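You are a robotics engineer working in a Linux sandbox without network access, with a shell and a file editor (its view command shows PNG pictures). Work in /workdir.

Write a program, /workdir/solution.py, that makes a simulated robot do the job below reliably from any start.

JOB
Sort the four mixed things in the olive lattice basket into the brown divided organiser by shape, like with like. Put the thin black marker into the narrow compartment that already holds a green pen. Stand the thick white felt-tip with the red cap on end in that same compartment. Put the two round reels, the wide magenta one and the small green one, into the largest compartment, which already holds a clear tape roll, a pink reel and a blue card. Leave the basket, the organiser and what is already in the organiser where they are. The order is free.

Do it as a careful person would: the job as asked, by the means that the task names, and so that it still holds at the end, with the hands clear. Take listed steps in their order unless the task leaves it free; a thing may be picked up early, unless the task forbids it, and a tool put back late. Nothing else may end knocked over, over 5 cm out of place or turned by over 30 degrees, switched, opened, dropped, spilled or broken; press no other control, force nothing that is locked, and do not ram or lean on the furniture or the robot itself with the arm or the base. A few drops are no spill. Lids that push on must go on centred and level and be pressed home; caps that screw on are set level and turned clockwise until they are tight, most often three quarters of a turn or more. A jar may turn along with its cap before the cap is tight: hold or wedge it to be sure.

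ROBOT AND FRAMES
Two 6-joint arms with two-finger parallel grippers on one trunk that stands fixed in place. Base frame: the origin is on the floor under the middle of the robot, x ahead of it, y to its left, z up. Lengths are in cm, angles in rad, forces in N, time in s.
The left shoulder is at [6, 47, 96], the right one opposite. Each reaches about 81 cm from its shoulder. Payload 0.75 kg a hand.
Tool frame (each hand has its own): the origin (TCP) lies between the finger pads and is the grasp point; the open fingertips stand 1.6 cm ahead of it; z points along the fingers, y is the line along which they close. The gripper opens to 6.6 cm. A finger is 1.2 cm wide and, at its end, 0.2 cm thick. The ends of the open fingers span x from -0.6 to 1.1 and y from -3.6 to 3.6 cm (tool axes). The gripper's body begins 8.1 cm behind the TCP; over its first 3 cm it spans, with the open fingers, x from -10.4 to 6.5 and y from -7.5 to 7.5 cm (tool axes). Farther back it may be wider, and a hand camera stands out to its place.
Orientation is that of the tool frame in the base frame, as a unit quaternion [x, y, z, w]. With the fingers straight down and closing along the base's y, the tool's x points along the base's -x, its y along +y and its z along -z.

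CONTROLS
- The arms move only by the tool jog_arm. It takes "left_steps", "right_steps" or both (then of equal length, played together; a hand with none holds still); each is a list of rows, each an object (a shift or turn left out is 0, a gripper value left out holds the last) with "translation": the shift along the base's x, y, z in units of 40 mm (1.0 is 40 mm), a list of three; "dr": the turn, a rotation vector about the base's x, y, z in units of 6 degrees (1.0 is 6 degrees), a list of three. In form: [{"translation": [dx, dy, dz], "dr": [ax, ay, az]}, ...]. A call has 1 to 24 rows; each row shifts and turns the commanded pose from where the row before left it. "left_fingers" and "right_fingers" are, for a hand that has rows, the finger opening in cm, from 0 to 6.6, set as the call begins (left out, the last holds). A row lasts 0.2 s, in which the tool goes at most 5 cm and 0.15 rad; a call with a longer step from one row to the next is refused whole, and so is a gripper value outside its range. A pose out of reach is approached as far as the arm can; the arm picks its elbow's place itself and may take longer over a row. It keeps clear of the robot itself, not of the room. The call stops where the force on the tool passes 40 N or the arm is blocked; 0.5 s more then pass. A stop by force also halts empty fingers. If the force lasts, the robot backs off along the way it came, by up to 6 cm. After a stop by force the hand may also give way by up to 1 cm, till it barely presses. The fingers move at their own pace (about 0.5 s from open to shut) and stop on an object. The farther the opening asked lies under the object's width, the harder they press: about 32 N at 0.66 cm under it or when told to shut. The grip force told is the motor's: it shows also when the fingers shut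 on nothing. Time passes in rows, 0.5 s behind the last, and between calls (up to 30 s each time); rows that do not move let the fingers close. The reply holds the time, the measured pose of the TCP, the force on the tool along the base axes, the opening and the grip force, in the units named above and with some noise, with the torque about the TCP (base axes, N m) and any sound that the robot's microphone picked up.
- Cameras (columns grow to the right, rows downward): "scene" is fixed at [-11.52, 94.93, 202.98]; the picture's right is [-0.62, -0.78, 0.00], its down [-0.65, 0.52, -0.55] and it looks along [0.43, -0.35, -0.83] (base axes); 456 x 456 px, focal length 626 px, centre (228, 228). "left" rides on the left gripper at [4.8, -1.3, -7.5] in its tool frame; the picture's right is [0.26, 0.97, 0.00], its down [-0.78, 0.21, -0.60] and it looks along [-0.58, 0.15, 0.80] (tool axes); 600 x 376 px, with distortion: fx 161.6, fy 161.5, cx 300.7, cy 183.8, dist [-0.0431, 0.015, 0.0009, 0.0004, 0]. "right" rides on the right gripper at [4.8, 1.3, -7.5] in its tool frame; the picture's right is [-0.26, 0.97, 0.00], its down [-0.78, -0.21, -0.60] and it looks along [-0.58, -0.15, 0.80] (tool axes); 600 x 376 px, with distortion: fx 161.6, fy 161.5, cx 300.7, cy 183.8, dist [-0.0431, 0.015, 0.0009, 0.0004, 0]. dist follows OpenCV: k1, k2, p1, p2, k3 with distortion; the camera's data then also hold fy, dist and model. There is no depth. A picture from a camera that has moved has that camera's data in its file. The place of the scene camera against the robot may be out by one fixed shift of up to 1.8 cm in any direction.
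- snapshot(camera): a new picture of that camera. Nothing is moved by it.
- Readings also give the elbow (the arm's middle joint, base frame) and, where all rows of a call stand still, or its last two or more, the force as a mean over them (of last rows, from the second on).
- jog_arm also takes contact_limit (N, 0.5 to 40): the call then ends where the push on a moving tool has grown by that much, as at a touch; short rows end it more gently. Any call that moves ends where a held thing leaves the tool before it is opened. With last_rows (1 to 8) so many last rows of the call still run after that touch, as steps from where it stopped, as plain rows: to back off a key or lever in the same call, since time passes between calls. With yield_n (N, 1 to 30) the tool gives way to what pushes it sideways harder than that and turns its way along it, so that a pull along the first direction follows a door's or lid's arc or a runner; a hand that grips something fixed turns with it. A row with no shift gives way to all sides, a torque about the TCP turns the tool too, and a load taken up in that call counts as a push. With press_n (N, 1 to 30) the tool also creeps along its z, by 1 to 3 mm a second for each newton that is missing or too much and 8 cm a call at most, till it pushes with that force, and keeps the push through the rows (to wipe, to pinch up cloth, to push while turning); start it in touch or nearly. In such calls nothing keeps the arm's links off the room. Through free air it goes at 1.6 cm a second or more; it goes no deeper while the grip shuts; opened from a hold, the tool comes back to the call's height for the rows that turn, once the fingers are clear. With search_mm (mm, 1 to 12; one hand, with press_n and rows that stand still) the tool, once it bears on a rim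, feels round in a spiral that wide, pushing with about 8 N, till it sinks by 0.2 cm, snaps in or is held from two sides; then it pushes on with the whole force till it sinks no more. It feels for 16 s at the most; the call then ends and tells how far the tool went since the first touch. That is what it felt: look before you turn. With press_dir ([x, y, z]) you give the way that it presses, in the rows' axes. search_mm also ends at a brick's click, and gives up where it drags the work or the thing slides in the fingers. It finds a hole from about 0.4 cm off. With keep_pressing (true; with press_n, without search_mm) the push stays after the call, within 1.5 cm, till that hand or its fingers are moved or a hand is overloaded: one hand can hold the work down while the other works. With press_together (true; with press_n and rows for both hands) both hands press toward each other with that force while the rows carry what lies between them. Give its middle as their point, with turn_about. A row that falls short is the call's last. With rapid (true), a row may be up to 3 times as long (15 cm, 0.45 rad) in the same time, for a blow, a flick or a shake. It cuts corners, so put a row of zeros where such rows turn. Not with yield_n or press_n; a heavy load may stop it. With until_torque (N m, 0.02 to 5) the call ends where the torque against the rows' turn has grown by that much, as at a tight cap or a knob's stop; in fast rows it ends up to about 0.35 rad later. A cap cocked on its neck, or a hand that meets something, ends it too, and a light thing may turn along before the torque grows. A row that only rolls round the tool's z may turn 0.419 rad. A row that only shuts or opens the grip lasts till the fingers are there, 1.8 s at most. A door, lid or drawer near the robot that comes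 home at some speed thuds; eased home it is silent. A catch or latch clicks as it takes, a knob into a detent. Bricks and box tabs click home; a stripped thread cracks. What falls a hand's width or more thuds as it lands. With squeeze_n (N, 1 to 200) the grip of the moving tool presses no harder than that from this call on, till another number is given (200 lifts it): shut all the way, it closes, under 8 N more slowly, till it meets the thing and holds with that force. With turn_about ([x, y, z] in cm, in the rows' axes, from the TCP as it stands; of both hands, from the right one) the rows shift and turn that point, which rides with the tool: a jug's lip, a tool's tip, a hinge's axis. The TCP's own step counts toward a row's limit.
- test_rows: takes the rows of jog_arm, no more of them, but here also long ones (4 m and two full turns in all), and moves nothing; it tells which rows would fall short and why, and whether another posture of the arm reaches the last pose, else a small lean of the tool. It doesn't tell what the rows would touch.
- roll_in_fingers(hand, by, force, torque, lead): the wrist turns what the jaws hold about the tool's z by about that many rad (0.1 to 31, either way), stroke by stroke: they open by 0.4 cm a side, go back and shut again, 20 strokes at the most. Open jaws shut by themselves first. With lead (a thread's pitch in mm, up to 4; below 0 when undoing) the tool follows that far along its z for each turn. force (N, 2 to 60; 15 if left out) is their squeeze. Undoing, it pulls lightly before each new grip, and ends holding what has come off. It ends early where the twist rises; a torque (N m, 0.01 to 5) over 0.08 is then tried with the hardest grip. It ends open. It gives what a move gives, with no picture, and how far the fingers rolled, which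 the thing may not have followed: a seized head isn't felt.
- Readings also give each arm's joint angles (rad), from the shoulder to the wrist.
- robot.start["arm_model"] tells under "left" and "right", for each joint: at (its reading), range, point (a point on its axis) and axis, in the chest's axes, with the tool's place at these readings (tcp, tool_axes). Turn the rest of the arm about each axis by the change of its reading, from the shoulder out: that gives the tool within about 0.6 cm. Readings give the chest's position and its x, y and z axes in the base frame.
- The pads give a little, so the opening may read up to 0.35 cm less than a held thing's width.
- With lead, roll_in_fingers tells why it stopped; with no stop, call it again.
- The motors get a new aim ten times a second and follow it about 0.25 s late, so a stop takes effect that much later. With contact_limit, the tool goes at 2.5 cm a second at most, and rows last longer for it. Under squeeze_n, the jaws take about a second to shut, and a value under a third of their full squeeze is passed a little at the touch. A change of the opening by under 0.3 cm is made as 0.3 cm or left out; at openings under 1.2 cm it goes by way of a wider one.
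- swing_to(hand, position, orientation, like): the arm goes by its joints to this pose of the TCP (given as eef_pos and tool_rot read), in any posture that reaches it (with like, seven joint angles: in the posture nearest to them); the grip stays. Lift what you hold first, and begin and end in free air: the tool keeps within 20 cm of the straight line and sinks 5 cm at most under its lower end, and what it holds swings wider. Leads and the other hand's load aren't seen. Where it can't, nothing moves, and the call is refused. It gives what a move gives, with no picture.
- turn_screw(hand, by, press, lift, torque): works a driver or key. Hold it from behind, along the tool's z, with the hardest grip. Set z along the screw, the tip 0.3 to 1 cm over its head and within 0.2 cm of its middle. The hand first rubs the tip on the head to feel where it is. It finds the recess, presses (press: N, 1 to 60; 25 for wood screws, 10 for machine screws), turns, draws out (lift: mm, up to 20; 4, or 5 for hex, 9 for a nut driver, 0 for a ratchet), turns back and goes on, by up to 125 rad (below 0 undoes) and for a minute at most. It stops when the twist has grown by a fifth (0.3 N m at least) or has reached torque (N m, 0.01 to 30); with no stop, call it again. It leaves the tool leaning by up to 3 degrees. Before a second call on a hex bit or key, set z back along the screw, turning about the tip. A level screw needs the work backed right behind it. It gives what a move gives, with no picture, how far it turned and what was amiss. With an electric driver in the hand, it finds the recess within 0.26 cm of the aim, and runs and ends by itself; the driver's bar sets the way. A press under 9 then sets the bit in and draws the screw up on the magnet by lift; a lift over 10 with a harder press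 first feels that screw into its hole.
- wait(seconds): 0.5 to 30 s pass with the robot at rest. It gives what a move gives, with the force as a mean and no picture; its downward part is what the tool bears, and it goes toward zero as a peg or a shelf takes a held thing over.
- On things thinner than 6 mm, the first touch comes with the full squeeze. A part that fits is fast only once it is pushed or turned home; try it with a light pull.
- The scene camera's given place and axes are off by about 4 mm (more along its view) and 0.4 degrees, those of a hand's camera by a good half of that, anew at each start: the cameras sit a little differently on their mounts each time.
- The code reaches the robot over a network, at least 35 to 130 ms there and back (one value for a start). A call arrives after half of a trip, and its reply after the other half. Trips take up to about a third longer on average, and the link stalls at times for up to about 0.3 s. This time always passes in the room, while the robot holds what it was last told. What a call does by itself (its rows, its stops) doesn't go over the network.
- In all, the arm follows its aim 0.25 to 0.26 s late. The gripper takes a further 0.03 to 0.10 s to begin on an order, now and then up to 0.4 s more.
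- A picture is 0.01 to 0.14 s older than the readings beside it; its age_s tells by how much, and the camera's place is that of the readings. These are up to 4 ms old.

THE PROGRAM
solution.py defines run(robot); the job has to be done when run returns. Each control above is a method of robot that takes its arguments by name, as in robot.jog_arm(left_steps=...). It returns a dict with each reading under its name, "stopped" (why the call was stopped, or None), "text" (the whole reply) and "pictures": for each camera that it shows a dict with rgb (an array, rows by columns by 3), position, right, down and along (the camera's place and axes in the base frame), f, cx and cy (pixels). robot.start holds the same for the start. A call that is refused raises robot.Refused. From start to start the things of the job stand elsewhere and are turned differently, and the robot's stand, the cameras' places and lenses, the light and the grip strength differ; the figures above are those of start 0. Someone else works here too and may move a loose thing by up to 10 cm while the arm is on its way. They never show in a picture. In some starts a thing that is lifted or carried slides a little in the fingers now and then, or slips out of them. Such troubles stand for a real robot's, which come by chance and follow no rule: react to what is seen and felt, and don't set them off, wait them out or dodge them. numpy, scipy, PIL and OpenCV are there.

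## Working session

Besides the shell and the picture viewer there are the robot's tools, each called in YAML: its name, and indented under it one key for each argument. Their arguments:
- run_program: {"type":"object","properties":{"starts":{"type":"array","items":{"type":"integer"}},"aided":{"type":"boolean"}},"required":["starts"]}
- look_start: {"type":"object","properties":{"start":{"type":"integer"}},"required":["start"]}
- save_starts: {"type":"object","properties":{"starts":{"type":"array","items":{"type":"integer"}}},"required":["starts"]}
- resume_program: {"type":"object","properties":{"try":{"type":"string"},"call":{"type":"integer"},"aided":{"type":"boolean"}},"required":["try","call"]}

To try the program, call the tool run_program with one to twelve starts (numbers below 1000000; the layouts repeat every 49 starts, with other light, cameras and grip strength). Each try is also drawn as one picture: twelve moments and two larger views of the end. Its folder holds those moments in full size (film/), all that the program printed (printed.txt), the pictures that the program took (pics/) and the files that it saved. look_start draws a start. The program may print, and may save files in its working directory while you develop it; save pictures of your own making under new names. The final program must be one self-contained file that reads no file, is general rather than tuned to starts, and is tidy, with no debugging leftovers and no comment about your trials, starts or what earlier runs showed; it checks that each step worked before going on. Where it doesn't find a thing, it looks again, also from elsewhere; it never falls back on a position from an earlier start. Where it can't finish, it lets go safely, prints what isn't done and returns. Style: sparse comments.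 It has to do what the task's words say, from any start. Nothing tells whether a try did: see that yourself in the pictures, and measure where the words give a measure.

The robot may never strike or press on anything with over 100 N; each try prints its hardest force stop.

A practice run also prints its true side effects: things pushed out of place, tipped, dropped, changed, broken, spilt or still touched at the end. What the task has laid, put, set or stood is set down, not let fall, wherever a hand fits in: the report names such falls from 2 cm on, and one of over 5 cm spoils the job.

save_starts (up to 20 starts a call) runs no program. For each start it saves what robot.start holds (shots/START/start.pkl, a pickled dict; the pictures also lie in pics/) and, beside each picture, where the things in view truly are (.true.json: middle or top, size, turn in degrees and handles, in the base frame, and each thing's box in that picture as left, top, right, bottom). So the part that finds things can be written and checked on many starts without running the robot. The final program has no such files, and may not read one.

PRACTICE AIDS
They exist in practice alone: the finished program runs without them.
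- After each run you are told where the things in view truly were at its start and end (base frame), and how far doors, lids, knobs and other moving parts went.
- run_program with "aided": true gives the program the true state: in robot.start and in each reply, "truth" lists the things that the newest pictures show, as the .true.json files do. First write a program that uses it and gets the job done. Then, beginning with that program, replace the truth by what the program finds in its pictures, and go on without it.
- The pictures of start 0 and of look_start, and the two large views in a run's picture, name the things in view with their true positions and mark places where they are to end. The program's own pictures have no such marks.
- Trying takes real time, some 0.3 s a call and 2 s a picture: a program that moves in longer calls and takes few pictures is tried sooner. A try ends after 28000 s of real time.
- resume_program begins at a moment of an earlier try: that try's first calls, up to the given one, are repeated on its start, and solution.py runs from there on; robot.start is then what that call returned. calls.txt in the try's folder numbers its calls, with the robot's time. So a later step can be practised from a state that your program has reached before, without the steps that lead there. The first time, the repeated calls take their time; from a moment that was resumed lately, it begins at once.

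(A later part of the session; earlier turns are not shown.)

```bash
cd /workdir && sed -n 420,830p solution.py
```

```text
    """Best placing(d) within the spread sigma. Returns d, the match (0 to 1) and d's covariance."""
    sigma = np.asarray(sigma, float)

    def visible(d):
        edges = edges_from(inv(placing(d))[:3, 3])
        if len(edges.p):
            edges.keep(sample(view.free, view.pixels(apply(placing(d), edges.p))) > 0.99)
        return edges

    def merit(edges, d):
        return edge_match(view, edges, placing(d)) - 0.004 * np.sum((d / sigma) ** 2)

    zero = np.zeros(len(sigma))
    edges = visible(zero)
    if len(edges.p) < 8:
        return zero, 0.0, np.diag(sigma ** 2)
    starts = [zero] + list(np.random.default_rng(0).normal(size=(tries - 1, len(sigma))) * sigma * 0.8)
    found = [settle(view, edges, placing, sigma, d, reach * np.array([1.5, 1, 0.7, 0.5, 0.4]), 1)[0] for d in starts]
    results = []
    for d in sorted(found, key=lambda d: -merit(edges, d))[:3]:
        edges = visible(d)
        if len(edges.p) >= 8:
            d, cov = settle(view, edges, placing, sigma, d, roughness * np.array([2, 1.5, 1.5, 1, 1]), roughness)
            results.append((merit(edges, d), d, edge_match(view, edges, placing(d)), cov))
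    return max(results, key=lambda r: r[0])[1:] if results else (zero, 0.0, np.diag(sigma ** 2))


# ---------------------------------------------------------------- the items of the job

# A way to take a thing: the tool's pose, the opening before and after, and how much it is to be avoided.
Grip = namedtuple("Grip", "tool opening width cost")


def pinch(point, x, z, depth):
    """The tool pose that has the point between the fingers, depth behind their tips."""
    return pose(point, axes(x, z)) @ pose(depth * UP - TIP)


class Item:
    """Something with a pose in the room, an outline (edges) and a signed distance (own_gap)."""
    pose = None
    roughness = 1.0
    dark = False

    def nudge(self, d):
        if self.pose is not None:
            self.pose = nudged(self.pose, d)

    def gap(self, p):
        return self.own_gap(apply(inv(self.pose), p))


class Container(Item):
    def covers(self, xy):
        return polygon_gap(apply(inv(self.pose), np.r_[xy[:2], TABLE]), self.outline) < 0

    def placed_hulls(self, solid=False):
        block = [np.r_[at_height(self.outline, 0), at_height(self.outline, self.height)]]
        return [apply(self.pose, hull) for hull in self.hulls() + (block if solid else [])]


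class Organiser(Container):
    name = "organiser"
    outline, height, floor = OUTER, RIM, FLOOR
    edges = staticmethod(organiser_edges)
    CORNER, STEP = np.array([-16.0, -9.0, 0.0]), 0.15

    def __init__(self):
        x, y, self.heights = [np.arange(lo, hi, self.STEP) for lo, hi in zip(self.CORNER, (12, 16, 15))]
        self.ground = np.stack(np.meshgrid(x, y, indexing="ij"), -1)
        self.field, self.ribbon_field = self.tabulate(organiser_gap), self.tabulate(ribbon_gap)

    def tabulate(self, gap_of):
        return np.stack([np.float32(gap_of(on_level(self.ground, z))) for z in self.heights], -1)

    def hulls(self):
        return [np.r_[at_height(OUTER, 0), at_height(OUTER, RIM)], CARD] + [corners(*box) for box in STICKS]

    def own_gap(self, p):
        cell = np.rint((p - self.CORNER) / self.STEP).astype(np.int32)
        inside = np.clip(cell, 0, np.array(self.field.shape) - 1)
        beyond = np.abs(cell - inside).max(axis=-1) * self.STEP
        return self.field[inside[..., 0], inside[..., 1], inside[..., 2]] + beyond


class Basket(Container):
    """Its frame lies on the table under its middle, y toward the wider end."""
    name = "basket"
    height, floor = 4.6, 0.3
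    roughness = 3.0
    HALF = np.array([(5.2, -10.8), (6.3, -10.1), (6.8, -8.6), (8.95, 5.8), (8.85, 8.0), (7.9, 9.9), (6.1, 10.9)])
    outline = np.r_[HALF, HALF[::-1] * (-1, 1)]

    def hulls(self):
        return [np.r_[at_height(0.9 * np.array(side), self.floor), at_height(side, self.height)]
                for side in sides(self.outline)]

    def own_gap(self, p):
        side = polygon_gap(p, self.outline) + 0.8 * np.clip(1 - p[..., 2] / self.height, 0, 1)
        return both(np.abs(side + 0.15) - 0.2, p[..., 2] - self.height)

    def edges(self, eye):
        edges = Edges()
        for a, b in sides(self.outline):
            out = unit([b[1] - a[1], a[0] - b[0], 0])
            if (out - UP / self.height) @ (eye - np.r_[a, self.height]) < 0:
                edges.add_line(np.r_[a, self.height - 0.3], np.r_[b, self.height - 0.3], OLIVE, 0.5)
            else:
                edges.add_line(np.r_[a, 0.1] - out, np.r_[b, 0.1] - out, OLIVE, 0.5)
        return edges


class Thing(Item):
    """A loose thing, round about its z axis. Its parts are drums: from z, to z, radius, colour."""
    hole = patch_at = 0.0
    clings = False
    stances = ()

    def __init__(self):
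        self.length = self.parts[-1][1] - self.parts[0][0]
        self.radius = max(part[2] for part in self.parts)
        self.ends = np.array([UP, -UP]) * max(self.length / 2, self.radius)
        self.points = np.concatenate([ring(self.radius, z, int(8 + 8 * self.radius))
                                      for z in np.linspace(-0.5, 0.5, int(2 + self.length / 0.6)) * self.length])

    def own_gap(self, p):
        r = np.hypot(p[..., 0], p[..., 1])
        return both(span(r, self.hole or -9, self.radius), np.abs(p[..., 2]) - self.length / 2)

    def edges(self, eye):
        edges = Edges()
        away = np.hypot(eye[0], eye[1])
        for low, high, radius, colour in self.parts:
            middle = UP * (low + high) / 2
            for z in (low, high):
                p = ring(radius, z, int(16 + 16 * radius))
                near = np.sum((p * (1, 1, 0)) * (eye - p), axis=1) > 0
                end = abs(z) > self.length / 2 - 0.1
                p = p[near != (end and (eye[2] - z) * (z - middle[2]) > 0)]
                if end or colour is RED:
                    edges.add_facing(p, np.cross(UP, p), (middle - p) * (1 if end else UP), eye, colour)
            if self.hole and abs(eye[2]) > 0.4 * away:
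                p = ring(self.hole, np.sign(eye[2]) * self.length / 2, 28)
                edges.add_facing(p, np.cross(UP, p), p * (1, 1, 0), eye, colour)
            if not self.hole and away > 1.2 * radius:
                for turn in np.arccos(radius / away) * np.array([1, -1]):
                    out = radius * heading(np.arctan2(eye[1], eye[0]) + turn)
                    edges.add_facing(line(out + UP * low, out + UP * high, 0.4), UP, -out, eye, colour)
        return edges


class Reel(Thing):
    compartment, window = LARGE, ((-4.6, -2.2), (0.8, 2.2))
    release = 0.7
    falls, fall_costs = (0, 1.5, 1.8, 2.2, 3.7, 4.4), (0, 0.15, 0.4, 2.5, 4, 25)

    def lying(self, xy, floor, along):
        return [pose((*xy, floor + self.length / 2))]

    def slanted(self, xy, floor, along):
        return [pose((*xy, floor + self.length))] + [pose((*xy, floor + self.radius), axes(UP, heading(a)))
                                                     for a in np.arange(6) * np.pi / 6]

    def level(self, hold):
        """The pose in which it lies at the origin with the hand above it."""
        return pose(self.rest * UP, axes(np.array([1.0, 0, 0]), -np.sign(hold[2, 2]) * UP))

    def settled(self, at, support):
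        """Likely resting poses in the organiser after a release at that pose, each with its spread."""
        return [(pose((*at[:2, 3], support + self.rest)), 0.6 * FLAT), (shifted(at, -0.7 * UP), 0.6 * ANYHOW)]

    def lead(self, hold):
        return hold[:3, 3]

    def grips(self):
        middle, axis = self.pose[:3, 3], self.pose[:3, 2] * np.sign(self.pose[2, 2])
        if axis[2] < 0.6:
            up = unit(UP - axis * axis[2])
            for way, lean in itertools.product((1, -1), (-0.5, -0.25, 0, 0.25, 0.5)):
                z = rot(lean * axis) @ -up
                tool = pinch(middle - z * self.radius, way * np.cross(axis, z), z, 1.5)
                yield Grip(tool, self.length + 1.4, self.length, 1 + abs(lean))
            return
        for turn, lean in itertools.product(np.radians(np.arange(0, 360, 15)), (0, -0.25, 0.25, -0.5, 0.5)):
            x, y, _ = axes(heading(turn), -axis).T
            z = rot(lean * y) @ -axis
            for aside, depth, opening, width, cost in self.pinches:
                tool = pinch(middle + axis * self.length / 2 + aside * y, x, z, depth - 0.2 * abs(lean))
                yield Grip(tool, opening, width, cost + 3 * lean ** 2)

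    def attitudes(self, hold):
        """Tool orientations over the organiser, each with its cost."""
        tilts = [np.zeros(3)] + [t * heading(a) for t in (0.2, 0.4, 0.6) for a in np.arange(8) * np.pi / 4]
        for tilt, turn in itertools.product(tilts, np.radians(np.arange(0, 360, 15))):
            r = rot(tilt) @ axes(heading(turn), -UP)
            yield r, 0.5 * tilt @ tilt + 2 * min(1 - (r @ hold[:3, 2])[2] ** 2, 0.4)


class MagentaReel(Reel):
    """Too wide for the compartment with fingers round it, so one finger goes into its hole."""
    name, tint, patch = "magenta reel", "magenta", (6.0, 6.0)
    parts, hole = [(-0.8, 0.8, 3.0, MAGENTA)], 1.1
    pinches, clings = [(1.9, 0.9, 3.05, 2.0, 0), (-1.9, 0.9, 3.05, 2.0, 0)], True
    rest, target, par = 0.8, ((-2.6, -0.9), 2.0), 4.0


class GreenReel(Reel):
    name, tint, patch = "green reel", "green", (3.2, 3.2)
    parts, hole = [(-1.0, 1.0, 1.6, GREEN)], 0.55
    pinches = [(0, 1.3, 4.6, 3.2, 0), (0, 1.3, 4.0, 3.2, 0.2)]
    rest, target, par = 1.0, ((-2.0, -0.3), 1.5), 1.0


class Pen(Thing):
    """Taken near one end by a leaning hand, and stood in the slot so that it tips away from the ribbon."""
    compartment, window = SLOT, ((-11.4, -2.2), (-9.6, 3.4))
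    rest = 0.15
    LEANS = np.radians([-25, 0, 15, 22, 30, 38, 46])
    # Spare opening and roll; the rolled grips get at a pen that lies close to a wall.
    ROLLS = ((1.3, 0), (0.9, 0), (0.8, 0.25), (0.8, -0.25))

    def lying(self, xy, floor, along):
        return [pose((*xy, floor + self.radius), axes(UP, way * along)) @ pose(-self.patch_at * UP)
                for way in ((1, -1) if self.patch_at else (1,))]

    def slanted(self, xy, floor, along):
        return [shifted(at, UP) for at in self.lying(xy, floor, along)]

    def level(self, hold):
        return pose(self.radius * UP, axes(-UP, (1, 0, 0)) @ axes(hold[2, :3], UP).T)

    def settled(self, at, support):
        return [(at, 0.4 * ANYHOW)]

    def top(self, hold):
        """The direction, in the tool frame, toward the end that is held."""
        return hold[:3, 2] * np.sign((TIP - hold[:3, 3]) @ hold[:3, 2])

    def lead(self, hold):
        return hold[:3, 3] - self.top(hold) * self.length / 2

    def grips(self):
        middle, axis = self.pose[:3, 3], self.pose[:3, 2]
        up = unit(UP - axis * axis[2])
        for (along, cost), lean, (spare, roll) in itertools.product(self.pinches, self.LEANS, self.ROLLS):
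            foot, opening = -np.sign(along) * axis, 2 * self.radius + spare
            lowest = self.radius - self.tip_lift - opening / 2 * abs(np.sin(roll))
            depth = (lowest / np.cos(roll) - 0.48 * abs(np.sin(lean))) / np.cos(lean)
            z = rot(roll * axis) @ (foot * np.sin(lean) - up * np.cos(lean))
            if depth > 0.1:
                yield Grip(pinch(middle + along * axis, -foot, z, depth), opening, 2 * self.radius,
                           cost + 3 * (lean - 0.42) ** 2 + 20 * abs(roll))

    def attitudes(self, hold):
        for (outward, lean, cost), turn in itertools.product(self.leans, np.radians(np.arange(0, 360, 10))):
            upright = axes(heading(turn), (-outward, -lean, 1))
            yield upright @ axes(np.array([0.0, 1.0, 0.0]), self.top(hold)).T, cost


class FeltTip(Pen):
    name, tint, patch, patch_at = "white felt-tip", "red", (1.8, 4.8), 4.3
    parts = [(-6.72, -5.95, 0.85, RED), (-5.95, 1.8, 0.85, WHITE), (2.0, 6.68, 0.9, RED)]
    pinches, tip_lift = [(1.0, 0), (3.0, 1.0), (5.0, 2.5), (-1.5, 2.0), (-3.5, 2.0)], 0.45
    release, berth = 1.0, 0.4
    leans, target, par = [(0.03, 0.18, 0)], ((-10.9, -1.75), 0.2), 4.2
    falls, fall_costs = (0, 0.2, 1.0, 2.5), (0, 0.05, 4, 25)
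    # In the slot it stands in the corner, or has slid to a slant.
    stances = [pose(middle, axes(heading(0), way * np.array(axis))) for way in (1, -1)
               for middle, axis in (((-11.2, -3.0, 7.3), (-0.03, -0.1, 1)), ((-11.0, -0.9, 5.4), (0, -0.79, 0.61)))]


class Marker(Pen):
    name, tint, patch = "black marker", "black", (1.1, 7.6)
    parts, dark = [(-3.8, 3.8, 0.53, DARK)], True
    pinches, tip_lift = [(2.7, 0), (-2.7, 0), (3.05, 0.8), (-3.05, 0.8), (0.5, 4)], 0.12
    release, berth = 0.7, 0.0
    leans = [(0.02, 0.2, 0), (0.02, 0.1, 0.3), (0.02, 0.35, 0.2), (0.15, 0.15, 0.3), (-0.15, 0.15, 0.4)]
    target, par = ((-10.9, 0.7), 0.7), 2.0
    falls, fall_costs = (0, 0.2, 1.1, 1.6), (0, 0.05, 2, 25)


# ---------------------------------------------------------------- the arms' kinematics
# Joints: turn, shoulder, elbow, forearm roll, wrist bend, tool roll. The wrist always bends the same way.

UPPER_ARM, UPPER_ARM_SLANT, FOREARM, HAND = np.hypot(6, 30), np.arctan2(6, 30), 30.0, 20.0
LOWEST = np.array([-2.0, -1.81, 0.2, -3.05, 0.2, -3.05])
HIGHEST = np.array([2.0, 1.22, 2.75, 3.05, 2.0, 3.05])


def turn_z(a):
    c, s = np.cos(a), np.sin(a)
    return np.array([[c, -s, 0], [s, c, 0], [0, 0, 1]])


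def turn_y(a):
    c, s = np.cos(a), np.sin(a)
    return np.array([[c, 0, s], [0, 1, 0], [-s, 0, c]])


def forward(shoulder, q):
    plane = turn_z(q[0])
    forearm = plane @ turn_y(q[1] + q[2])
    wrist = shoulder + UPPER_ARM * (plane @ turn_y(q[1] + UPPER_ARM_SLANT))[:, 2] + FOREARM * forearm[:, 2]
    tool = forearm @ turn_z(q[3]) @ turn_y(q[4]) @ turn_z(q[5])
    return pose(wrist + HAND * tool[:, 2], tool)


def backward(shoulder, tool):
    wrist = tool[:3, 3] - HAND * tool[:3, 2] - shoulder
    d = np.linalg.norm(wrist)
    turn, slope = np.arctan2(wrist[1], wrist[0]), np.arctan2(np.hypot(wrist[0], wrist[1]), wrist[2])
    upper = slope - np.arccos(np.clip((UPPER_ARM ** 2 + d * d - FOREARM ** 2) / (2 * UPPER_ARM * d), -1, 1))
    lower = slope + np.arccos(np.clip((FOREARM ** 2 + d * d - UPPER_ARM ** 2) / (2 * FOREARM * d), -1, 1))
    m = (turn_z(turn) @ turn_y(lower)).T @ tool[:3, :3]
    return np.array([turn, upper - UPPER_ARM_SLANT, lower - upper + UPPER_ARM_SLANT, np.arctan2(m[1, 2], m[0, 2]),
                     np.arccos(np.clip(m[2, 2], -1, 1)), np.arctan2(m[2, 1], -m[2, 0])])


def reading_errors():
    """The covariance of the joints' reading errors: they turn the tool by degrees but shift it only by millimetres."""
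    q, origin = np.array([0, 0.3, 1.4, 0, 1.44, 0]), np.zeros(3)
    shifts = np.stack([gap(forward(origin, q), forward(origin, q + 1e-4 * e))[:3] / 1e-4 for e in np.eye(6)], 1)
    return np.linalg.inv(np.diag(np.radians([2, 1.5, 2, 3.6, 2.4, 2.7]) ** -2) + shifts.T @ shifts / 0.55 ** 2)


def joint_room(q):
    """How far the joints are from their limits and from the stretched or straight-wristed arm."""
    return float(np.min(np.minimum(q - LOWEST - (0, 0, 0.2, 0, 0, 0), HIGHEST - q)))


# ---------------------------------------------------------------- what is known of the room

FLAT = np.array([1.0, 1.0, 0.03, 0.004, 0.004, 0.15])
ANYHOW = np.array([1.5, 1.5, 1.0, 0.3, 0.3, 0.3])
ANYWHERE = np.array([8.0, 8.0, 0, 0, 0, 0.8])
# An item's pose in a camera's frame, with the match and the curvature and slope of the picture's evidence there.
Sighting = namedtuple("Sighting", "match place info pull")


class Belief:
    """A Kalman filter over the errors of the arms, of the scene camera and of the items' poses."""

    def __init__(self, members):
        self.slots = {member: np.arange(6 * i, 6 * i + 6) for i, member in enumerate(members)}
        self.cov = np.zeros((6 * len(members),) * 2)

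    def loosen(self, sigma, *members):
        """Allows for one unknown change that all these members share."""
        for a, b in itertools.product(members, repeat=2):
            self.cov[self.slots[a], self.slots[b]] += np.square(sigma)

    def restart(self, member, cov):
        slot = self.slots[member]
        self.cov[slot] = self.cov[:, slot] = 0
        self.cov[np.ix_(slot, slot)] = cov

    def seen(self, view, item, errors=None):
        own, other = (errors[self.slots[m]] if errors is not None else np.zeros(6) for m in (view.owner, item))
        return inv(view.owner.camera(view.joints, own)) @ nudged(item.pose, other)

    def slopes(self, view, item):
        here, jac = self.seen(view, item), np.zeros((6, len(self.cov)))
        for i in np.r_[self.slots[view.owner], self.slots[item]]:
            jac[:, i] = gap(here, self.seen(view, item, 1e-4 * (np.arange(len(self.cov)) == i))) / 1e-4
        return jac

    def sight(self, view, item, hidden_by, tries, share):
        """Fits the item's outline near where it is expected; None with under that share of it in sight."""
        def edges(eye):
            found = item.edges(eye)
            return found.keep(unhidden(apply(item.pose, found.p), apply(item.pose, eye), hidden_by))

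        eye = apply(inv(item.pose), view.place[:3, 3])
        in_sight = view.sees(apply(item.pose, edges(eye).p))
        if in_sight.sum() < max(share * len(in_sight), min(0.25 * len(item.edges(eye).p), 30)):
            return None
        values, vectors = np.linalg.eigh(self.cov)
        root, jac = vectors * np.sqrt(np.maximum(values, 0)), self.slopes(view, item)
        modes = root @ np.linalg.svd(jac @ root, full_matrices=False)[2].T
        u, match, cov = fit(view, edges, lambda u: self.seen(view, item, modes @ u), np.ones(6), tries, 4, item.roughness)
        place, back = self.seen(view, item, modes @ u), np.linalg.inv(jac @ modes)
        # One side of a dark thing alone looks like any dark border.
        if item.dark and share and np.mean(sample(view.free, view.pixels(apply(place, line(*item.ends, 0.5))))) < 0.6:
            return None
        return Sighting(match - 0.004 * u @ u, place, back.T @ (np.linalg.inv(cov) - np.eye(6)) @ back, back.T @ u)

    def expects(self, view, item, sighting):
        jac, miss = self.slopes(view, item), gap(self.seen(view, item), sighting.place)
        return miss @ np.linalg.solve(np.eye(6) + sighting.info @ jac @ self.cov @ jac.T, sighting.info @ miss) < 16

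    def adopt(self, view, item, sighting):
        jac, errors = self.slopes(view, item), np.zeros(len(self.cov))
        gain = self.cov @ jac.T @ np.linalg.inv(np.eye(6) + sighting.info @ jac @ self.cov @ jac.T)
        for _ in range(3):
            miss = gap(self.seen(view, item, errors), sighting.place) + jac @ errors
            errors = gain @ (sighting.info @ miss + sighting.pull)
        for member, slot in self.slots.items():
            member.nudge(errors[slot])
        cov = self.cov - gain @ sighting.info @ jac @ self.cov
        self.cov = (cov + cov.T) / 2


# ---------------------------------------------------------------- searching a picture

CELL = 0.5
MAP = np.stack(np.meshgrid(np.arange(5, 105, CELL), np.arange(-125, 125, CELL), indexing="ij"), -1)


def map_cells(p):
    cell = np.rint((p[..., :2] - MAP[0, 0]) / CELL).astype(int)
    cell = np.clip(cell, 0, np.array(MAP.shape[:2]) - 1)
```

```bash
cd /workdir && sed -n 830,1345p solution.py
```

```text
    cell = np.clip(cell, 0, np.array(MAP.shape[:2]) - 1)
    return cell[..., 0], cell[..., 1]


def balanced(view):
    """The picture in shares of its brightest colourless surface."""
    rgb = cv2.GaussianBlur(view.rgb, (0, 0), 0.6)
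    low = rgb.min(axis=2)
    return rgb / np.median(rgb[low >= np.percentile(low, 92)], axis=0)


def from_above(view, z):
    """The balanced colours of the level z on the map, and where they are in sight."""
    p = on_level(MAP, z)
    return sample(balanced(view), view.project(p)), view.sees(p)


def bare(rgb):
    """Where a map shows plain pale surface, lit or in shadow."""
    low, high = rgb.min(axis=2), rgb.max(axis=2)
    rough = cv2.morphologyEx(low, cv2.MORPH_BLACKHAT, np.ones((5, 5), np.uint8)) > 0.12
    return (low > np.maximum(0.78 * high, 0.3)) & (cv2.blur(np.float32(rough), (5, 5)) < 0.15)


def peaks(score, apart, count):
    score, found = score.copy(), []
    for _ in range(count):
        found.append(np.unravel_index(np.argmax(score), score.shape))
        cv2.circle(score, (int(found[-1][1]), int(found[-1][0])), int(apart), -9, -1)
    return found


def disc_mean(img, weight, inner, outer):
    r = np.arange(-outer, outer + CELL, CELL)
    r = np.hypot(r, r[:, None])
    kernel = np.float32((r >= inner) & (r <= outer))
    weight = np.float32(weight)
    return cv2.filter2D(np.float32(img) * weight, -1, kernel) / (cv2.filter2D(weight, -1, kernel) + 0.2 * kernel.sum())


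def container_seeds(view, count=6):
    """Middles of the busy patches of a container's size that have bare surface round them."""
    rgb, seen = from_above(view, TABLE + 3)
    busy = ~bare(rgb)
    score = disc_mean(busy, seen, 0, 10) * disc_mean(~busy, seen, 13, 17)
    score[np.hypot(MAP[..., 0] - 6, np.abs(MAP[..., 1]) - 47) > 78] = 0
    score[box_gap(on_level(MAP, TABLE), *TRUNK) < 6] = 0
    return [MAP[cell] for cell in peaks(score, 8 / CELL, count)]


def container_guesses(view, item, count=4):
    """Poses at which the container's outline meets the most edges; near its last place, if it had one."""
    middle = np.r_[(item.outline.min(axis=0) + item.outline.max(axis=0)) / 2, 0]
    shifts = np.array(list(itertools.product(np.arange(-5, 5.1, 0.5), repeat=2)))
    slopes = np.dstack([cv2.GaussianBlur(g, (0, 0), 1.0) * view.free[..., None] for g in view.slope])
    around = np.array(list(itertools.product((-10, 0, 10), repeat=2)))
    seeds = container_seeds(view) if item.pose is None else apply(item.pose, middle)[:2] + around
    guesses = []
    for seed, yaw in itertools.product(seeds, np.radians(np.arange(0, 360, 6))):
        at = flat_pose(*seed, yaw) @ pose(-middle)
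        edges = item.edges(apply(inv(at), view.place[:3, 3]))
        edges.keep(slice(None, None, 3))
        uv = view.project(apply(at, edges.p))
        t = unit(view.project(apply(at, edges.p + 0.05 * edges.t)) - uv)
        moved = view.project(at_height(seed + shifts, TABLE + 4)) - view.project(np.r_[seed, TABLE + 4])
        cell = np.clip(np.rint(uv + moved[:, None]).astype(int), 0, np.array(slopes.shape[1::-1]) - 1)
        weights = np.c_[edges.colour * t[:, 1:], -edges.colour * t[:, :1]]
        score = np.clip(np.einsum("snc,nc->sn", slopes[cell[..., 1], cell[..., 0]], weights), -0.02, 0.06).mean(axis=1)
        guesses.append((score.max(), shifted(at, np.r_[shifts[np.argmax(score)], 0])))
    best = []
    for _, at in sorted(guesses, key=lambda g: -g[0]):
        if len(best) < count and all(np.abs(gap(at, other) / (2, 2, 1, 1, 1, 0.25)).max() > 1 for other in best):
            best.append(at)
    return best


def tint_of(view, tint):
    """How strongly each pixel has this tint, from 0 to 1."""
    r, g, b = np.moveaxis(np.log(balanced(view) + 0.05), 2, 0)
    return np.clip({"magenta": np.minimum(r, b + 0.2) - g,
                    "green": 1.3 * (g - r),
                    "red": 1.2 * (r - g - 1.5 * np.abs(b - g)),
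                    "black": -0.6 * (r + 0.4 + 0.3 * np.maximum(r - b - 0.3, 0))}[tint], 0, 1)


def patches(view, thing, middle, reach, height, count=4):
    """Contrast, middle and direction of the places that look most like the thing's coloured patch."""
    step = 0.2
    tint = tint_of(view, thing.tint)
    across, along = (np.array(thing.patch) / step).astype(int)
    grid = np.stack(np.meshgrid(*[np.arange(-reach, reach, step)] * 2, indexing="ij"), -1)
    turns = np.radians(np.arange(0, 180, 10 if along > across else 180))
    scores, spots = [], []
    for turn in turns:
        p = apply(flat_pose(*middle, turn), on_level(grid, height + 1.4))
        uv = view.project(p)
        seen = np.float32(sample(view.free, uv) > 0.99)
        level = sample(tint, uv) * seen

        def mean(rows, columns):
            return cv2.blur(level, (columns, rows)) / np.maximum(cv2.blur(seen, (columns, rows)), 0.6)

        around = [np.roll(mean(along, 3), side * (across // 2 + 4), 1) for side in (1, -1)]
        around += [np.roll(mean(4, across), side * (along // 2 + 5), 0) for side in (1, -1)]
        scores.append(mean(int(0.85 * along), int(0.75 * across)) - (np.max(around, 0) + np.mean(around, 0)) / 2)
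        spots.append(p[..., :2])
    found = []
    for score, p, turn in zip(scores, spots, turns):
        found += [(score[cell], p[cell], heading(turn)) for cell in peaks(score, 2 / step, count)]
    best = []
    for patch in sorted(found, key=lambda f: -f[0]):
        if patch[0] > 0.08 and all(np.linalg.norm(patch[1] - other[1]) > 3 for other in best):
            best.append(patch)
    return best[:count]


# ---------------------------------------------------------------- moving an arm

class Trouble(Exception):
    """A step did not go as planned."""


class Slipped(Trouble):
    pass


class Arm:
    """A joint rests behind its aim by its friction, so each aim leads by the lag last seen in that direction."""
    LAG = np.array([[-0.004, 0.005, -0.004, -0.005, -0.006, -0.005], [0.004, 0.035, 0.012, 0.004, 0.006, 0.005]])
    LAG_RANGE = np.array([[-0.016, -0.012, -0.024, -0.025, -0.025, -0.02], [0.016, 0.075, 0.035, 0.025, 0.025, 0.02]])
    LEAST_STEP = np.array([0.0008, 0.002, 0.0015, 0.002, 0.002, 0.003])
    STILL = {"translation": [0, 0, 0]}

    def __init__(self, robot, name):
        self.robot, self.name = robot, name
        side = 1 if name == "left" else -1
        self.shoulder = np.array([6.0, 47.0 * side, 96.0])
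        self.mirror = np.array([-side, 1, 1, -side, 1, -side])
        self.offset, self.lag = np.zeros(6), self.LAG.copy()
        self.held = self.hold = self.hold_seen = None
        self.read(robot.start)
        self.aim, self.synced = self.joints - self.lag.mean(axis=0), False
        self.home, self.looked_from = pose((28, 52 * side, 109), axes(heading(np.pi), -UP)), self.joints
        self.given_mount = inv(self.read_tool) @ View(robot.start["pictures"][name]).place
        self.mount, self.mount_fits = self.given_mount, []

    def read(self, reply):
        self.joints = np.delete(reply[self.name + "_joint angles"], 2) * self.mirror
        self.width, self.squeeze = reply[self.name + "_gripper_width"], reply[self.name + "_finger_force"]
        self.bears = reply[self.name + "_ft_force"][2] > 12
        self.read_tool = pose(reply[self.name + "_eef_pos"],
                              Rotation.from_quat(reply[self.name + "_tool_rot"]).as_matrix())

    def read_camera(self, place):
        """Takes up what the arm has settled since its last move."""
        tool = place @ inv(self.given_mount)
        self.joints = self.joints + self.solve(tool) - self.solve(self.read_tool)
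        self.read_tool = tool

    def nudge(self, d):
        self.offset = self.offset + d

    def tool(self):
        return forward(self.shoulder, self.joints + self.offset)

    def camera(self, joints, d=0):
        return forward(self.shoulder, joints + self.offset + d) @ self.mount

    def solve(self, tool):
        return backward(self.shoulder, tool)

    def hulls(self):
        tool = self.tool()
        q = self.joints + self.offset
        elbow = self.shoulder + UPPER_ARM * (turn_z(q[0]) @ turn_y(q[1] + UPPER_ARM_SLANT))[:, 2]
        chain = [self.shoulder - 18 * UP, self.shoulder, elbow, apply(tool, -HAND * UP)]
        ball = corners((-4.5,) * 3, (4.5,) * 3)
        return ([np.r_[a + ball, b + ball] for a, b in zip(chain, chain[1:])]
                + [apply(tool, corners(*box)) for box in BODY]
                + [apply(tool, finger_sections(self.width, side).reshape(-1, 3)) for side in (1, -1)])

    def calibrate(self, view):
        """Corrects the camera's place on the hand by where it sees the fingertips."""
        d, match, cov = fit(view, lambda eye: fingertip_edges(self.width),
                            lambda d: inv(shifted(self.given_mount, d)), [0.25] * 3, tries=6)
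        if match > 0.5:
            self.mount_fits.append(d)
            self.mount = shifted(self.given_mount, np.median(self.mount_fits, axis=0))

    def fit_hold(self, view, thing, hold, spread, tries):
        """The match and the pose, in the tool frame, of a thing expected at hold."""
        def placing(d):
            return inv(self.mount) @ nudged(pose(TIP), d) @ pose(-TIP) @ hold

        d, match, _ = fit(view, thing.edges, placing, spread, tries, reach=6)
        return match, self.mount @ placing(d)

    def sync(self):
        """Makes the robot's own aim known. For free air only."""
        if not self.synced:
            tool = forward(self.shoulder, self.aim)
            try:
                self.read(self.robot.swing_to(hand=self.name, position=tool[:3, 3].tolist(),
                                              orientation=Rotation.from_matrix(tool[:3, :3]).as_quat().tolist(),
                                              like=np.insert(self.aim * self.mirror, 2, 0).tolist()))
            except self.robot.Refused:
                return
            self.synced = True

    def jog(self, rows, **options):
        try:
            reply = self.robot.jog_arm(**{self.name + "_steps": rows}, **options)
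        except self.robot.Refused as refusal:
            raise Trouble(f"a move was refused ({refusal})")
        width = self.width
        self.read(reply)
        if reply["stopped"]:
            self.aim, self.synced = self.joints.copy(), False
        if self.held and not options and self.width < 0.5 * width:
            raise Slipped(f"the {self.held.name} slipped out")
        if reply["stopped"]:
            raise Trouble(f"the arm was stopped ({reply['stopped']})")

    def fingers(self, width):
        """The fingers' own jolt can read as a force and stop the call, so it gets a second go."""
        order = {self.name + "_fingers": float(np.clip(width, 0, 6.6))}
        try:
            self.jog([self.STILL] * 5, **order)
        except Trouble:
            self.jog([self.STILL] * 5, **order)

    def rise(self, height):
        goal = shifted(self.tool(), height * UP)
        self.reach(goal if joint_room(self.solve(goal)) > 0 else self.tool() @ pose(-height * UP), tolerance=1, tries=1)

    def follow(self, path, pace=2.5):
        """Goes through these true joint angles, by at most pace (cm) a row."""
        at, lag, way = self.joints, self.joints - self.aim, np.zeros(6)
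        aims = [self.aim]
        for q in path:
            step = np.where(np.abs(q - self.offset - at) > self.LEAST_STEP, q - self.offset - at, 0)
            way = np.where(step, np.sign(step), way)
            lag = np.where(step, np.where(step > 0, *self.lag), lag)
            if len(aims) == 1:
                aims.append(at - lag)
            at = at + step
            aims.append(at - lag)
        self.send(aims, pace)
        lag = np.clip(self.joints - self.aim, *self.LAG_RANGE)
        self.lag = np.where([way > 0, way < 0], lag, self.lag)

    def send(self, aims, pace):
        rows, passed = [], []
        for a, b in zip(aims, aims[1:]):
            whole = gap(forward(self.shoulder, a), forward(self.shoulder, b))
            count = 1 + int(max(np.linalg.norm(whole[:3]) / pace, np.linalg.norm(whole[3:]) / 0.12))
            points = np.linspace(a, b, count + 1)
            for c, d in zip(points, points[1:]):
                step = gap(forward(self.shoulder, c), forward(self.shoulder, d))
                rows.append({"translation": (step[:3] / 4).tolist(), "dr": (step[3:] / np.radians(6)).tolist()})
                passed.append(d)
        for i in range(0, len(rows), 23):
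            self.aim = passed[i:i + 23][-1]
            self.jog(rows[i:i + 23] + [self.STILL])
            if np.abs(self.joints - self.aim).max() > 0.15:
                self.aim, self.synced = self.joints - self.lag.mean(axis=0), False
                self.sync()
                raise Trouble("the arm fell short")

    def reach(self, tool, point=TIP, tolerance=0.1, tries=4):
        """Goes straight to a pose nearby and returns how far the point (tool frame) stays off its place."""
        def error(q):
            return gap(forward(self.shoulder, q) @ pose(point), tool @ pose(point)) * (1, 1, 1, 4, 4, 4)

        for _ in range(tries):
            q = self.joints + self.offset
            left = error(q)
            if np.linalg.norm(left) < tolerance:
                break
            start, count = self.tool(), 1 + int(np.linalg.norm(left) / 1.2)
            path = [self.solve(nudged(start, gap(start, tool) * (i + 1) / count)) for i in range(count)]
            if min(map(joint_room, path)) < -0.12:
                raise Trouble("a pose is out of the arm's range")
            # The shoulder sticks and jumps, so the other joints make up for it where they can.
            free = np.delete(np.eye(6), 1, axis=0)
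            jac = np.stack([(left - error(q + 1e-4 * e)) / 1e-4 for e in free], 1)
            spared = q + np.linalg.solve(jac.T @ jac + 2 * np.eye(5), jac.T @ left) @ free
            if count == 1 and (abs(path[0][1] - q[1]) < 0.005 or np.linalg.norm(error(spared)) < 0.8 * tolerance):
                path = [spared]
            self.follow(path, pace=1.2)
            if self.bears and left[2] < 0:
                # It has come down on something: stay there, but stop pressing.
                self.send([self.aim, self.joints - self.lag.mean(axis=0)], 1.2)
                break
        return error(self.joints + self.offset)[:3]


class SceneCamera:
    name, joints = "scene", None

    def __init__(self, robot):
        self.place = View(robot.start["pictures"]["scene"]).place

    def nudge(self, d):
        self.place = nudged(self.place, d)

    def camera(self, joints, d=np.zeros(6)):
        return nudged(self.place, d)


# ---------------------------------------------------------------- looking at the room

SNUG = np.array([0.1, 0.06, 0.1, 0.03, 0.025, 0.02])
SLID = np.array([0.7, 0.15, 0.7, 0.1, 0.25, 0.06])


class Room:
    def __init__(self, robot):
        self.robot = robot
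        self.arms = [Arm(robot, "left"), Arm(robot, "right")]
        self.scene = SceneCamera(robot)
        self.organiser, self.basket, self.things = Organiser(), Basket(), [MagentaReel(), GreenReel(), FeltTip(), Marker()]
        self.items = [self.organiser, self.basket] + self.things
        self.belief = Belief(self.arms + [self.scene] + self.items)
        self.belief.loosen([0.9] * 3 + [0.006] * 3, self.scene)
        for arm in self.arms:
            self.belief.restart(arm, reading_errors())
        self.clutter = self.top = None

    def lying(self, *but):
        return [item for item in self.items
                if item.pose is not None and item not in but and all(item is not arm.held for arm in self.arms)]

    def gap(self, p, *but):
        return np.min([box_gap(p, *TRUNK)] + [item.gap(p) for item in self.lying(*but)], axis=0)

    def clutter_gap(self, p):
        return both(self.clutter[map_cells(p)], p[..., 2] - TABLE - 13)

    def floor_at(self, xy):
        return TABLE + max([0] + [box.floor for box in self.lying(*self.things) if box.covers(xy)])

    def nearest_arm(self, p):
        return min(self.arms, key=lambda arm: np.linalg.norm(arm.shoulder[:2] - p[:2]))

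    def view(self, owner):
        reply = self.robot.snapshot(camera=owner.name)
        view = View(reply["pictures"][owner.name])
        if owner is self.scene:
            view.attach(owner)
            view.hide([hull for arm in self.arms for hull in arm.hulls()] + [corners(*TRUNK)])
            return view
        owner.read_camera(view.given_place)
        travelled = np.sqrt(0.05 + np.abs(owner.joints - owner.looked_from).max())
        self.belief.loosen(travelled * np.radians([0.15, 0.2, 0.2, 0.5, 0.5, 0.5]), owner)
        owner.looked_from = owner.joints
        if not owner.held and len(owner.mount_fits) < 7:
            owner.calibrate(view)
        view.attach(owner)
        blot_fingers(view, owner.width, owner.mount)
        if owner.held:
            self.see_held(view, owner)
        return view

    def ground_for(self, view, item):
        """The view without the containers' walls, if these could pass for the item."""
        return view.without([h for box in self.lying(*self.things) for h in box.placed_hulls()]) if item.dark else view

    def sight(self, view, item, tries, share=0.0):
        seen = self.belief.sight(self.ground_for(view, item), item, lambda p: self.gap(p, item), tries, share)
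        in_lattice = seen and item.dark and self.basket.gap((view.place @ seen.place)[:3, 3]) < 0.9
        return seen._replace(match=0.0) if in_lattice else seen

    def track(self, view, item, least=0.6):
        """Refines the item's pose. True if it is seen about where expected, None if that place is out of sight."""
        self.belief.loosen(0.02 * FLAT, item)
        seen = self.sight(view, item, 10)
        if seen is None:
            return None
        if seen.match < 0.9 and self.choose(view, item, [(0, item.pose, FLAT, 16)], max(seen.match + 0.08, least + 0.1)):
            return True
        if seen.match > least:
            self.belief.adopt(view, item, seen)
        return bool(seen.match > least)

    def choose(self, view, item, guesses, least):
        """Takes the best of the guesses (bonus, pose, spread, tries) if the picture bears it out."""
        before, cov, found = item.pose, self.belief.cov.copy(), []
        for bonus, item.pose, spread, tries in guesses:
            self.belief.restart(item, np.diag(spread ** 2))
            seen = self.sight(view, item, tries, 0.42)
            if seen and seen.match > least:
                found.append((seen.match + bonus, item.pose, spread, seen))
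        item.pose, self.belief.cov = before, cov
        if not found:
            return False
        _, guess, spread, seen = max(found, key=first)
        moved = before is None or not self.belief.expects(view, item, seen)
        if moved:
            item.pose = guess
            self.belief.restart(item, np.diag((spread + ANYWHERE) ** 2))
        contents = self.contents(item, before) if moved and before is not None else []
        self.belief.adopt(view, item, seen)
        for thing in contents:
            thing.pose = item.pose @ inv(before) @ thing.pose
            self.belief.loosen(0.3 * FLAT, thing)
        return True

    def contents(self, box, at):
        return [thing for thing in self.lying(self.organiser, self.basket) if isinstance(box, Container)
                and box.covers(apply(box.pose @ inv(at), thing.pose[:3, 3]))]

    def find_container(self, view, box):
        other = self.basket if box is self.organiser else self.organiser
        plain = view.without(other.placed_hulls() if other.pose is not None else [])
        guesses = [(0, at, FLAT * (0.7, 0.7, 1, 1, 1, 0.5), 3) for at in container_guesses(plain, box)]
        return self.choose(view, box, guesses, 0.72)

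    def spots(self, view, thing, middle, reach, level=0.0):
        """Patches of the thing's colour. A dark thing can only be told apart on the pale table top."""
        return [spot for spot in patches(self.ground_for(view, thing), thing, middle[:2], reach, level)
                if not thing.dark or self.top[map_cells(spot[1])] > 0]

    def stances(self, thing):
        return [(-0.05, self.organiser.pose @ at, 0.4 * ANYHOW, 24) for at in thing.stances]

    def find_thing(self, view, thing, middle, least=0.8):
        """Looks for the thing round the middle: lying flat, or else at any slant or in or on the organiser."""
        def possible(guesses):
            return [guess for guess in guesses
                    if walls_gap(apply(inv(self.organiser.pose) @ guess[1], 0.6 * thing.points)).min() > -0.2]

        def slanted(spots):
            return possible((contrast - 0.05, at, ANYHOW, 16) for contrast, *spot in spots for at in thing.slanted(*spot))

        if thing.dark:
            self.track(view, self.basket)
        spots = [(contrast, xy, self.floor_at(xy), along) for contrast, xy, along in self.spots(view, thing, middle, 16)]
        flat = possible((contrast, at, FLAT * (0.6, 0.6, 1, 1, 1, 1), 6)
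                        for contrast, *spot in spots for at in thing.lying(*spot))
        if self.choose(view, thing, flat, max(least, 0.85)):
            return True
        on_rim = [(contrast, xy, TABLE + RIM, along)
                  for contrast, xy, along in self.spots(view, thing, middle, 16, RIM)[:2] if self.organiser.covers(xy)]
        guesses = flat + slanted(spots[:2]) + self.stances(thing)
        return (self.choose(view, thing, guesses + slanted(on_rim), max(least, 0.85))
                or least < 0.85 and self.choose(view, thing, guesses, least))

    def find_settled(self, view, thing):
        """Looks for the thing where it should have come to rest; a faint match counts if it is nowhere else."""
        frame = self.organiser.pose
        guesses = [(-0.1 * i, frame @ at, spread, 24)
                   for i, (at, spread) in enumerate(thing.settled(inv(frame) @ thing.pose, self.support(thing)[0]))]
        return (self.choose(view, thing, guesses + self.stances(thing), 0.6)
                or self.find_thing(view, thing, thing.pose[:3, 3], 0.85) or self.choose(view, thing, guesses, 0.4))

    def stowed(self, thing):
        """Whether the thing's low end is down in its compartment."""
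        if thing not in self.lying():
            return False
        ends = apply(inv(self.organiser.pose) @ thing.pose, [UP * thing.length / 2, -UP * thing.length / 2])
        low = ends[np.argmin(ends[:, 2])]
        return polygon_gap(low, thing.compartment) < 0.3 and low[2] < RIM - 2

    def way_out(self, thing):
        return thing.pose[:3, 2] * np.sign(thing.pose[2, 2]) if isinstance(thing, Pen) and self.stowed(thing) else UP

    def support(self, thing):
        """The height and the place, in the organiser, of what the thing is to rest on."""
        for other in self.things:
            if other is not thing and isinstance(other, Reel) and isinstance(thing, Reel) and self.stowed(other):
                at = inv(self.organiser.pose) @ other.pose
                if at[2, 3] < FLOOR + 1.5:
                    return apply(at, other.points)[:, 2].max(), at[:2, 3]
        return FLOOR, thing.target[0]

    def see_held(self, view, arm):
        """Measures how the held thing sits in the fingers, then takes it out of the view."""
        thing = arm.held
        points = apply(arm.tool() @ arm.hold, thing.points)
        before_organiser = view.sees(points) & ~view.without(self.organiser.placed_hulls()).sees(points)
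        if not (thing.dark and before_organiser.any()):
            match, hold = arm.fit_hold(view, thing, arm.hold, SNUG, 4)
            slid_match, slid = arm.fit_hold(view, thing, arm.hold, SLID, 24)
            if slid_match > max(0.8, 0.52 + 0.5 * match):
                match, hold = slid_match, slid
            if match > 0.7:
                arm.hold = hold
            arm.hold_seen = match > 0.45
        blot(view, apply(inv(arm.mount) @ arm.hold, thing.points))

    def map_table(self, view):
        """Notes how far each spot is inside the clear table top, and how far from whatever else stands there."""
        def depth(mask):
            return CELL * (cv2.distanceTransform(mask, cv2.DIST_L2, 5) - cv2.distanceTransform(1 - mask, cv2.DIST_L2, 5))

        rgb, seen = from_above(view, TABLE)
        ground = on_level(MAP, TABLE)
        boxes = self.lying(*self.things)
        shown = sample(np.ones_like(view.free), view.project(ground)) > 0.99
        hidden = shown & ~view.without([h for box in boxes for h in box.placed_hulls(solid=True)], 5).sees(ground)
        pale = bare(rgb) & seen
        beyond = sum((pale & (rgb.min(axis=2) > 0.75))[map_cells(MAP * share)] for share in np.arange(0.3, 1, 0.02))
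        clutter = np.uint8((beyond >= 4) & ~hidden & ~bare(rgb))
        self.clutter = -depth(cv2.morphologyEx(clutter, cv2.MORPH_OPEN, np.ones((7, 7))))
        smooth = cv2.blur(rgb, (3, 3))
        top = np.uint8(pale & (smooth[..., 0] < 1.05 * smooth[..., 2]))
        if boxes:
            cells = map_cells(np.concatenate([apply(box.pose, at_height(box.outline, 0)) for box in boxes]))
            cv2.fillConvexPoly(top, cv2.convexHull(np.int32(cells[::-1]).T.copy()), 1)
            parts = cv2.connectedComponents(top, connectivity=4)[1]
            top = np.uint8(parts == parts[map_cells(boxes[0].pose[:3, 3])])
            top |= hidden & cv2.fillConvexPoly(top.copy(), cv2.convexHull(cv2.findNonZero(top)), 1)
        self.top = depth(cv2.morphologyEx(top, cv2.MORPH_CLOSE, np.ones((7, 7))))
```

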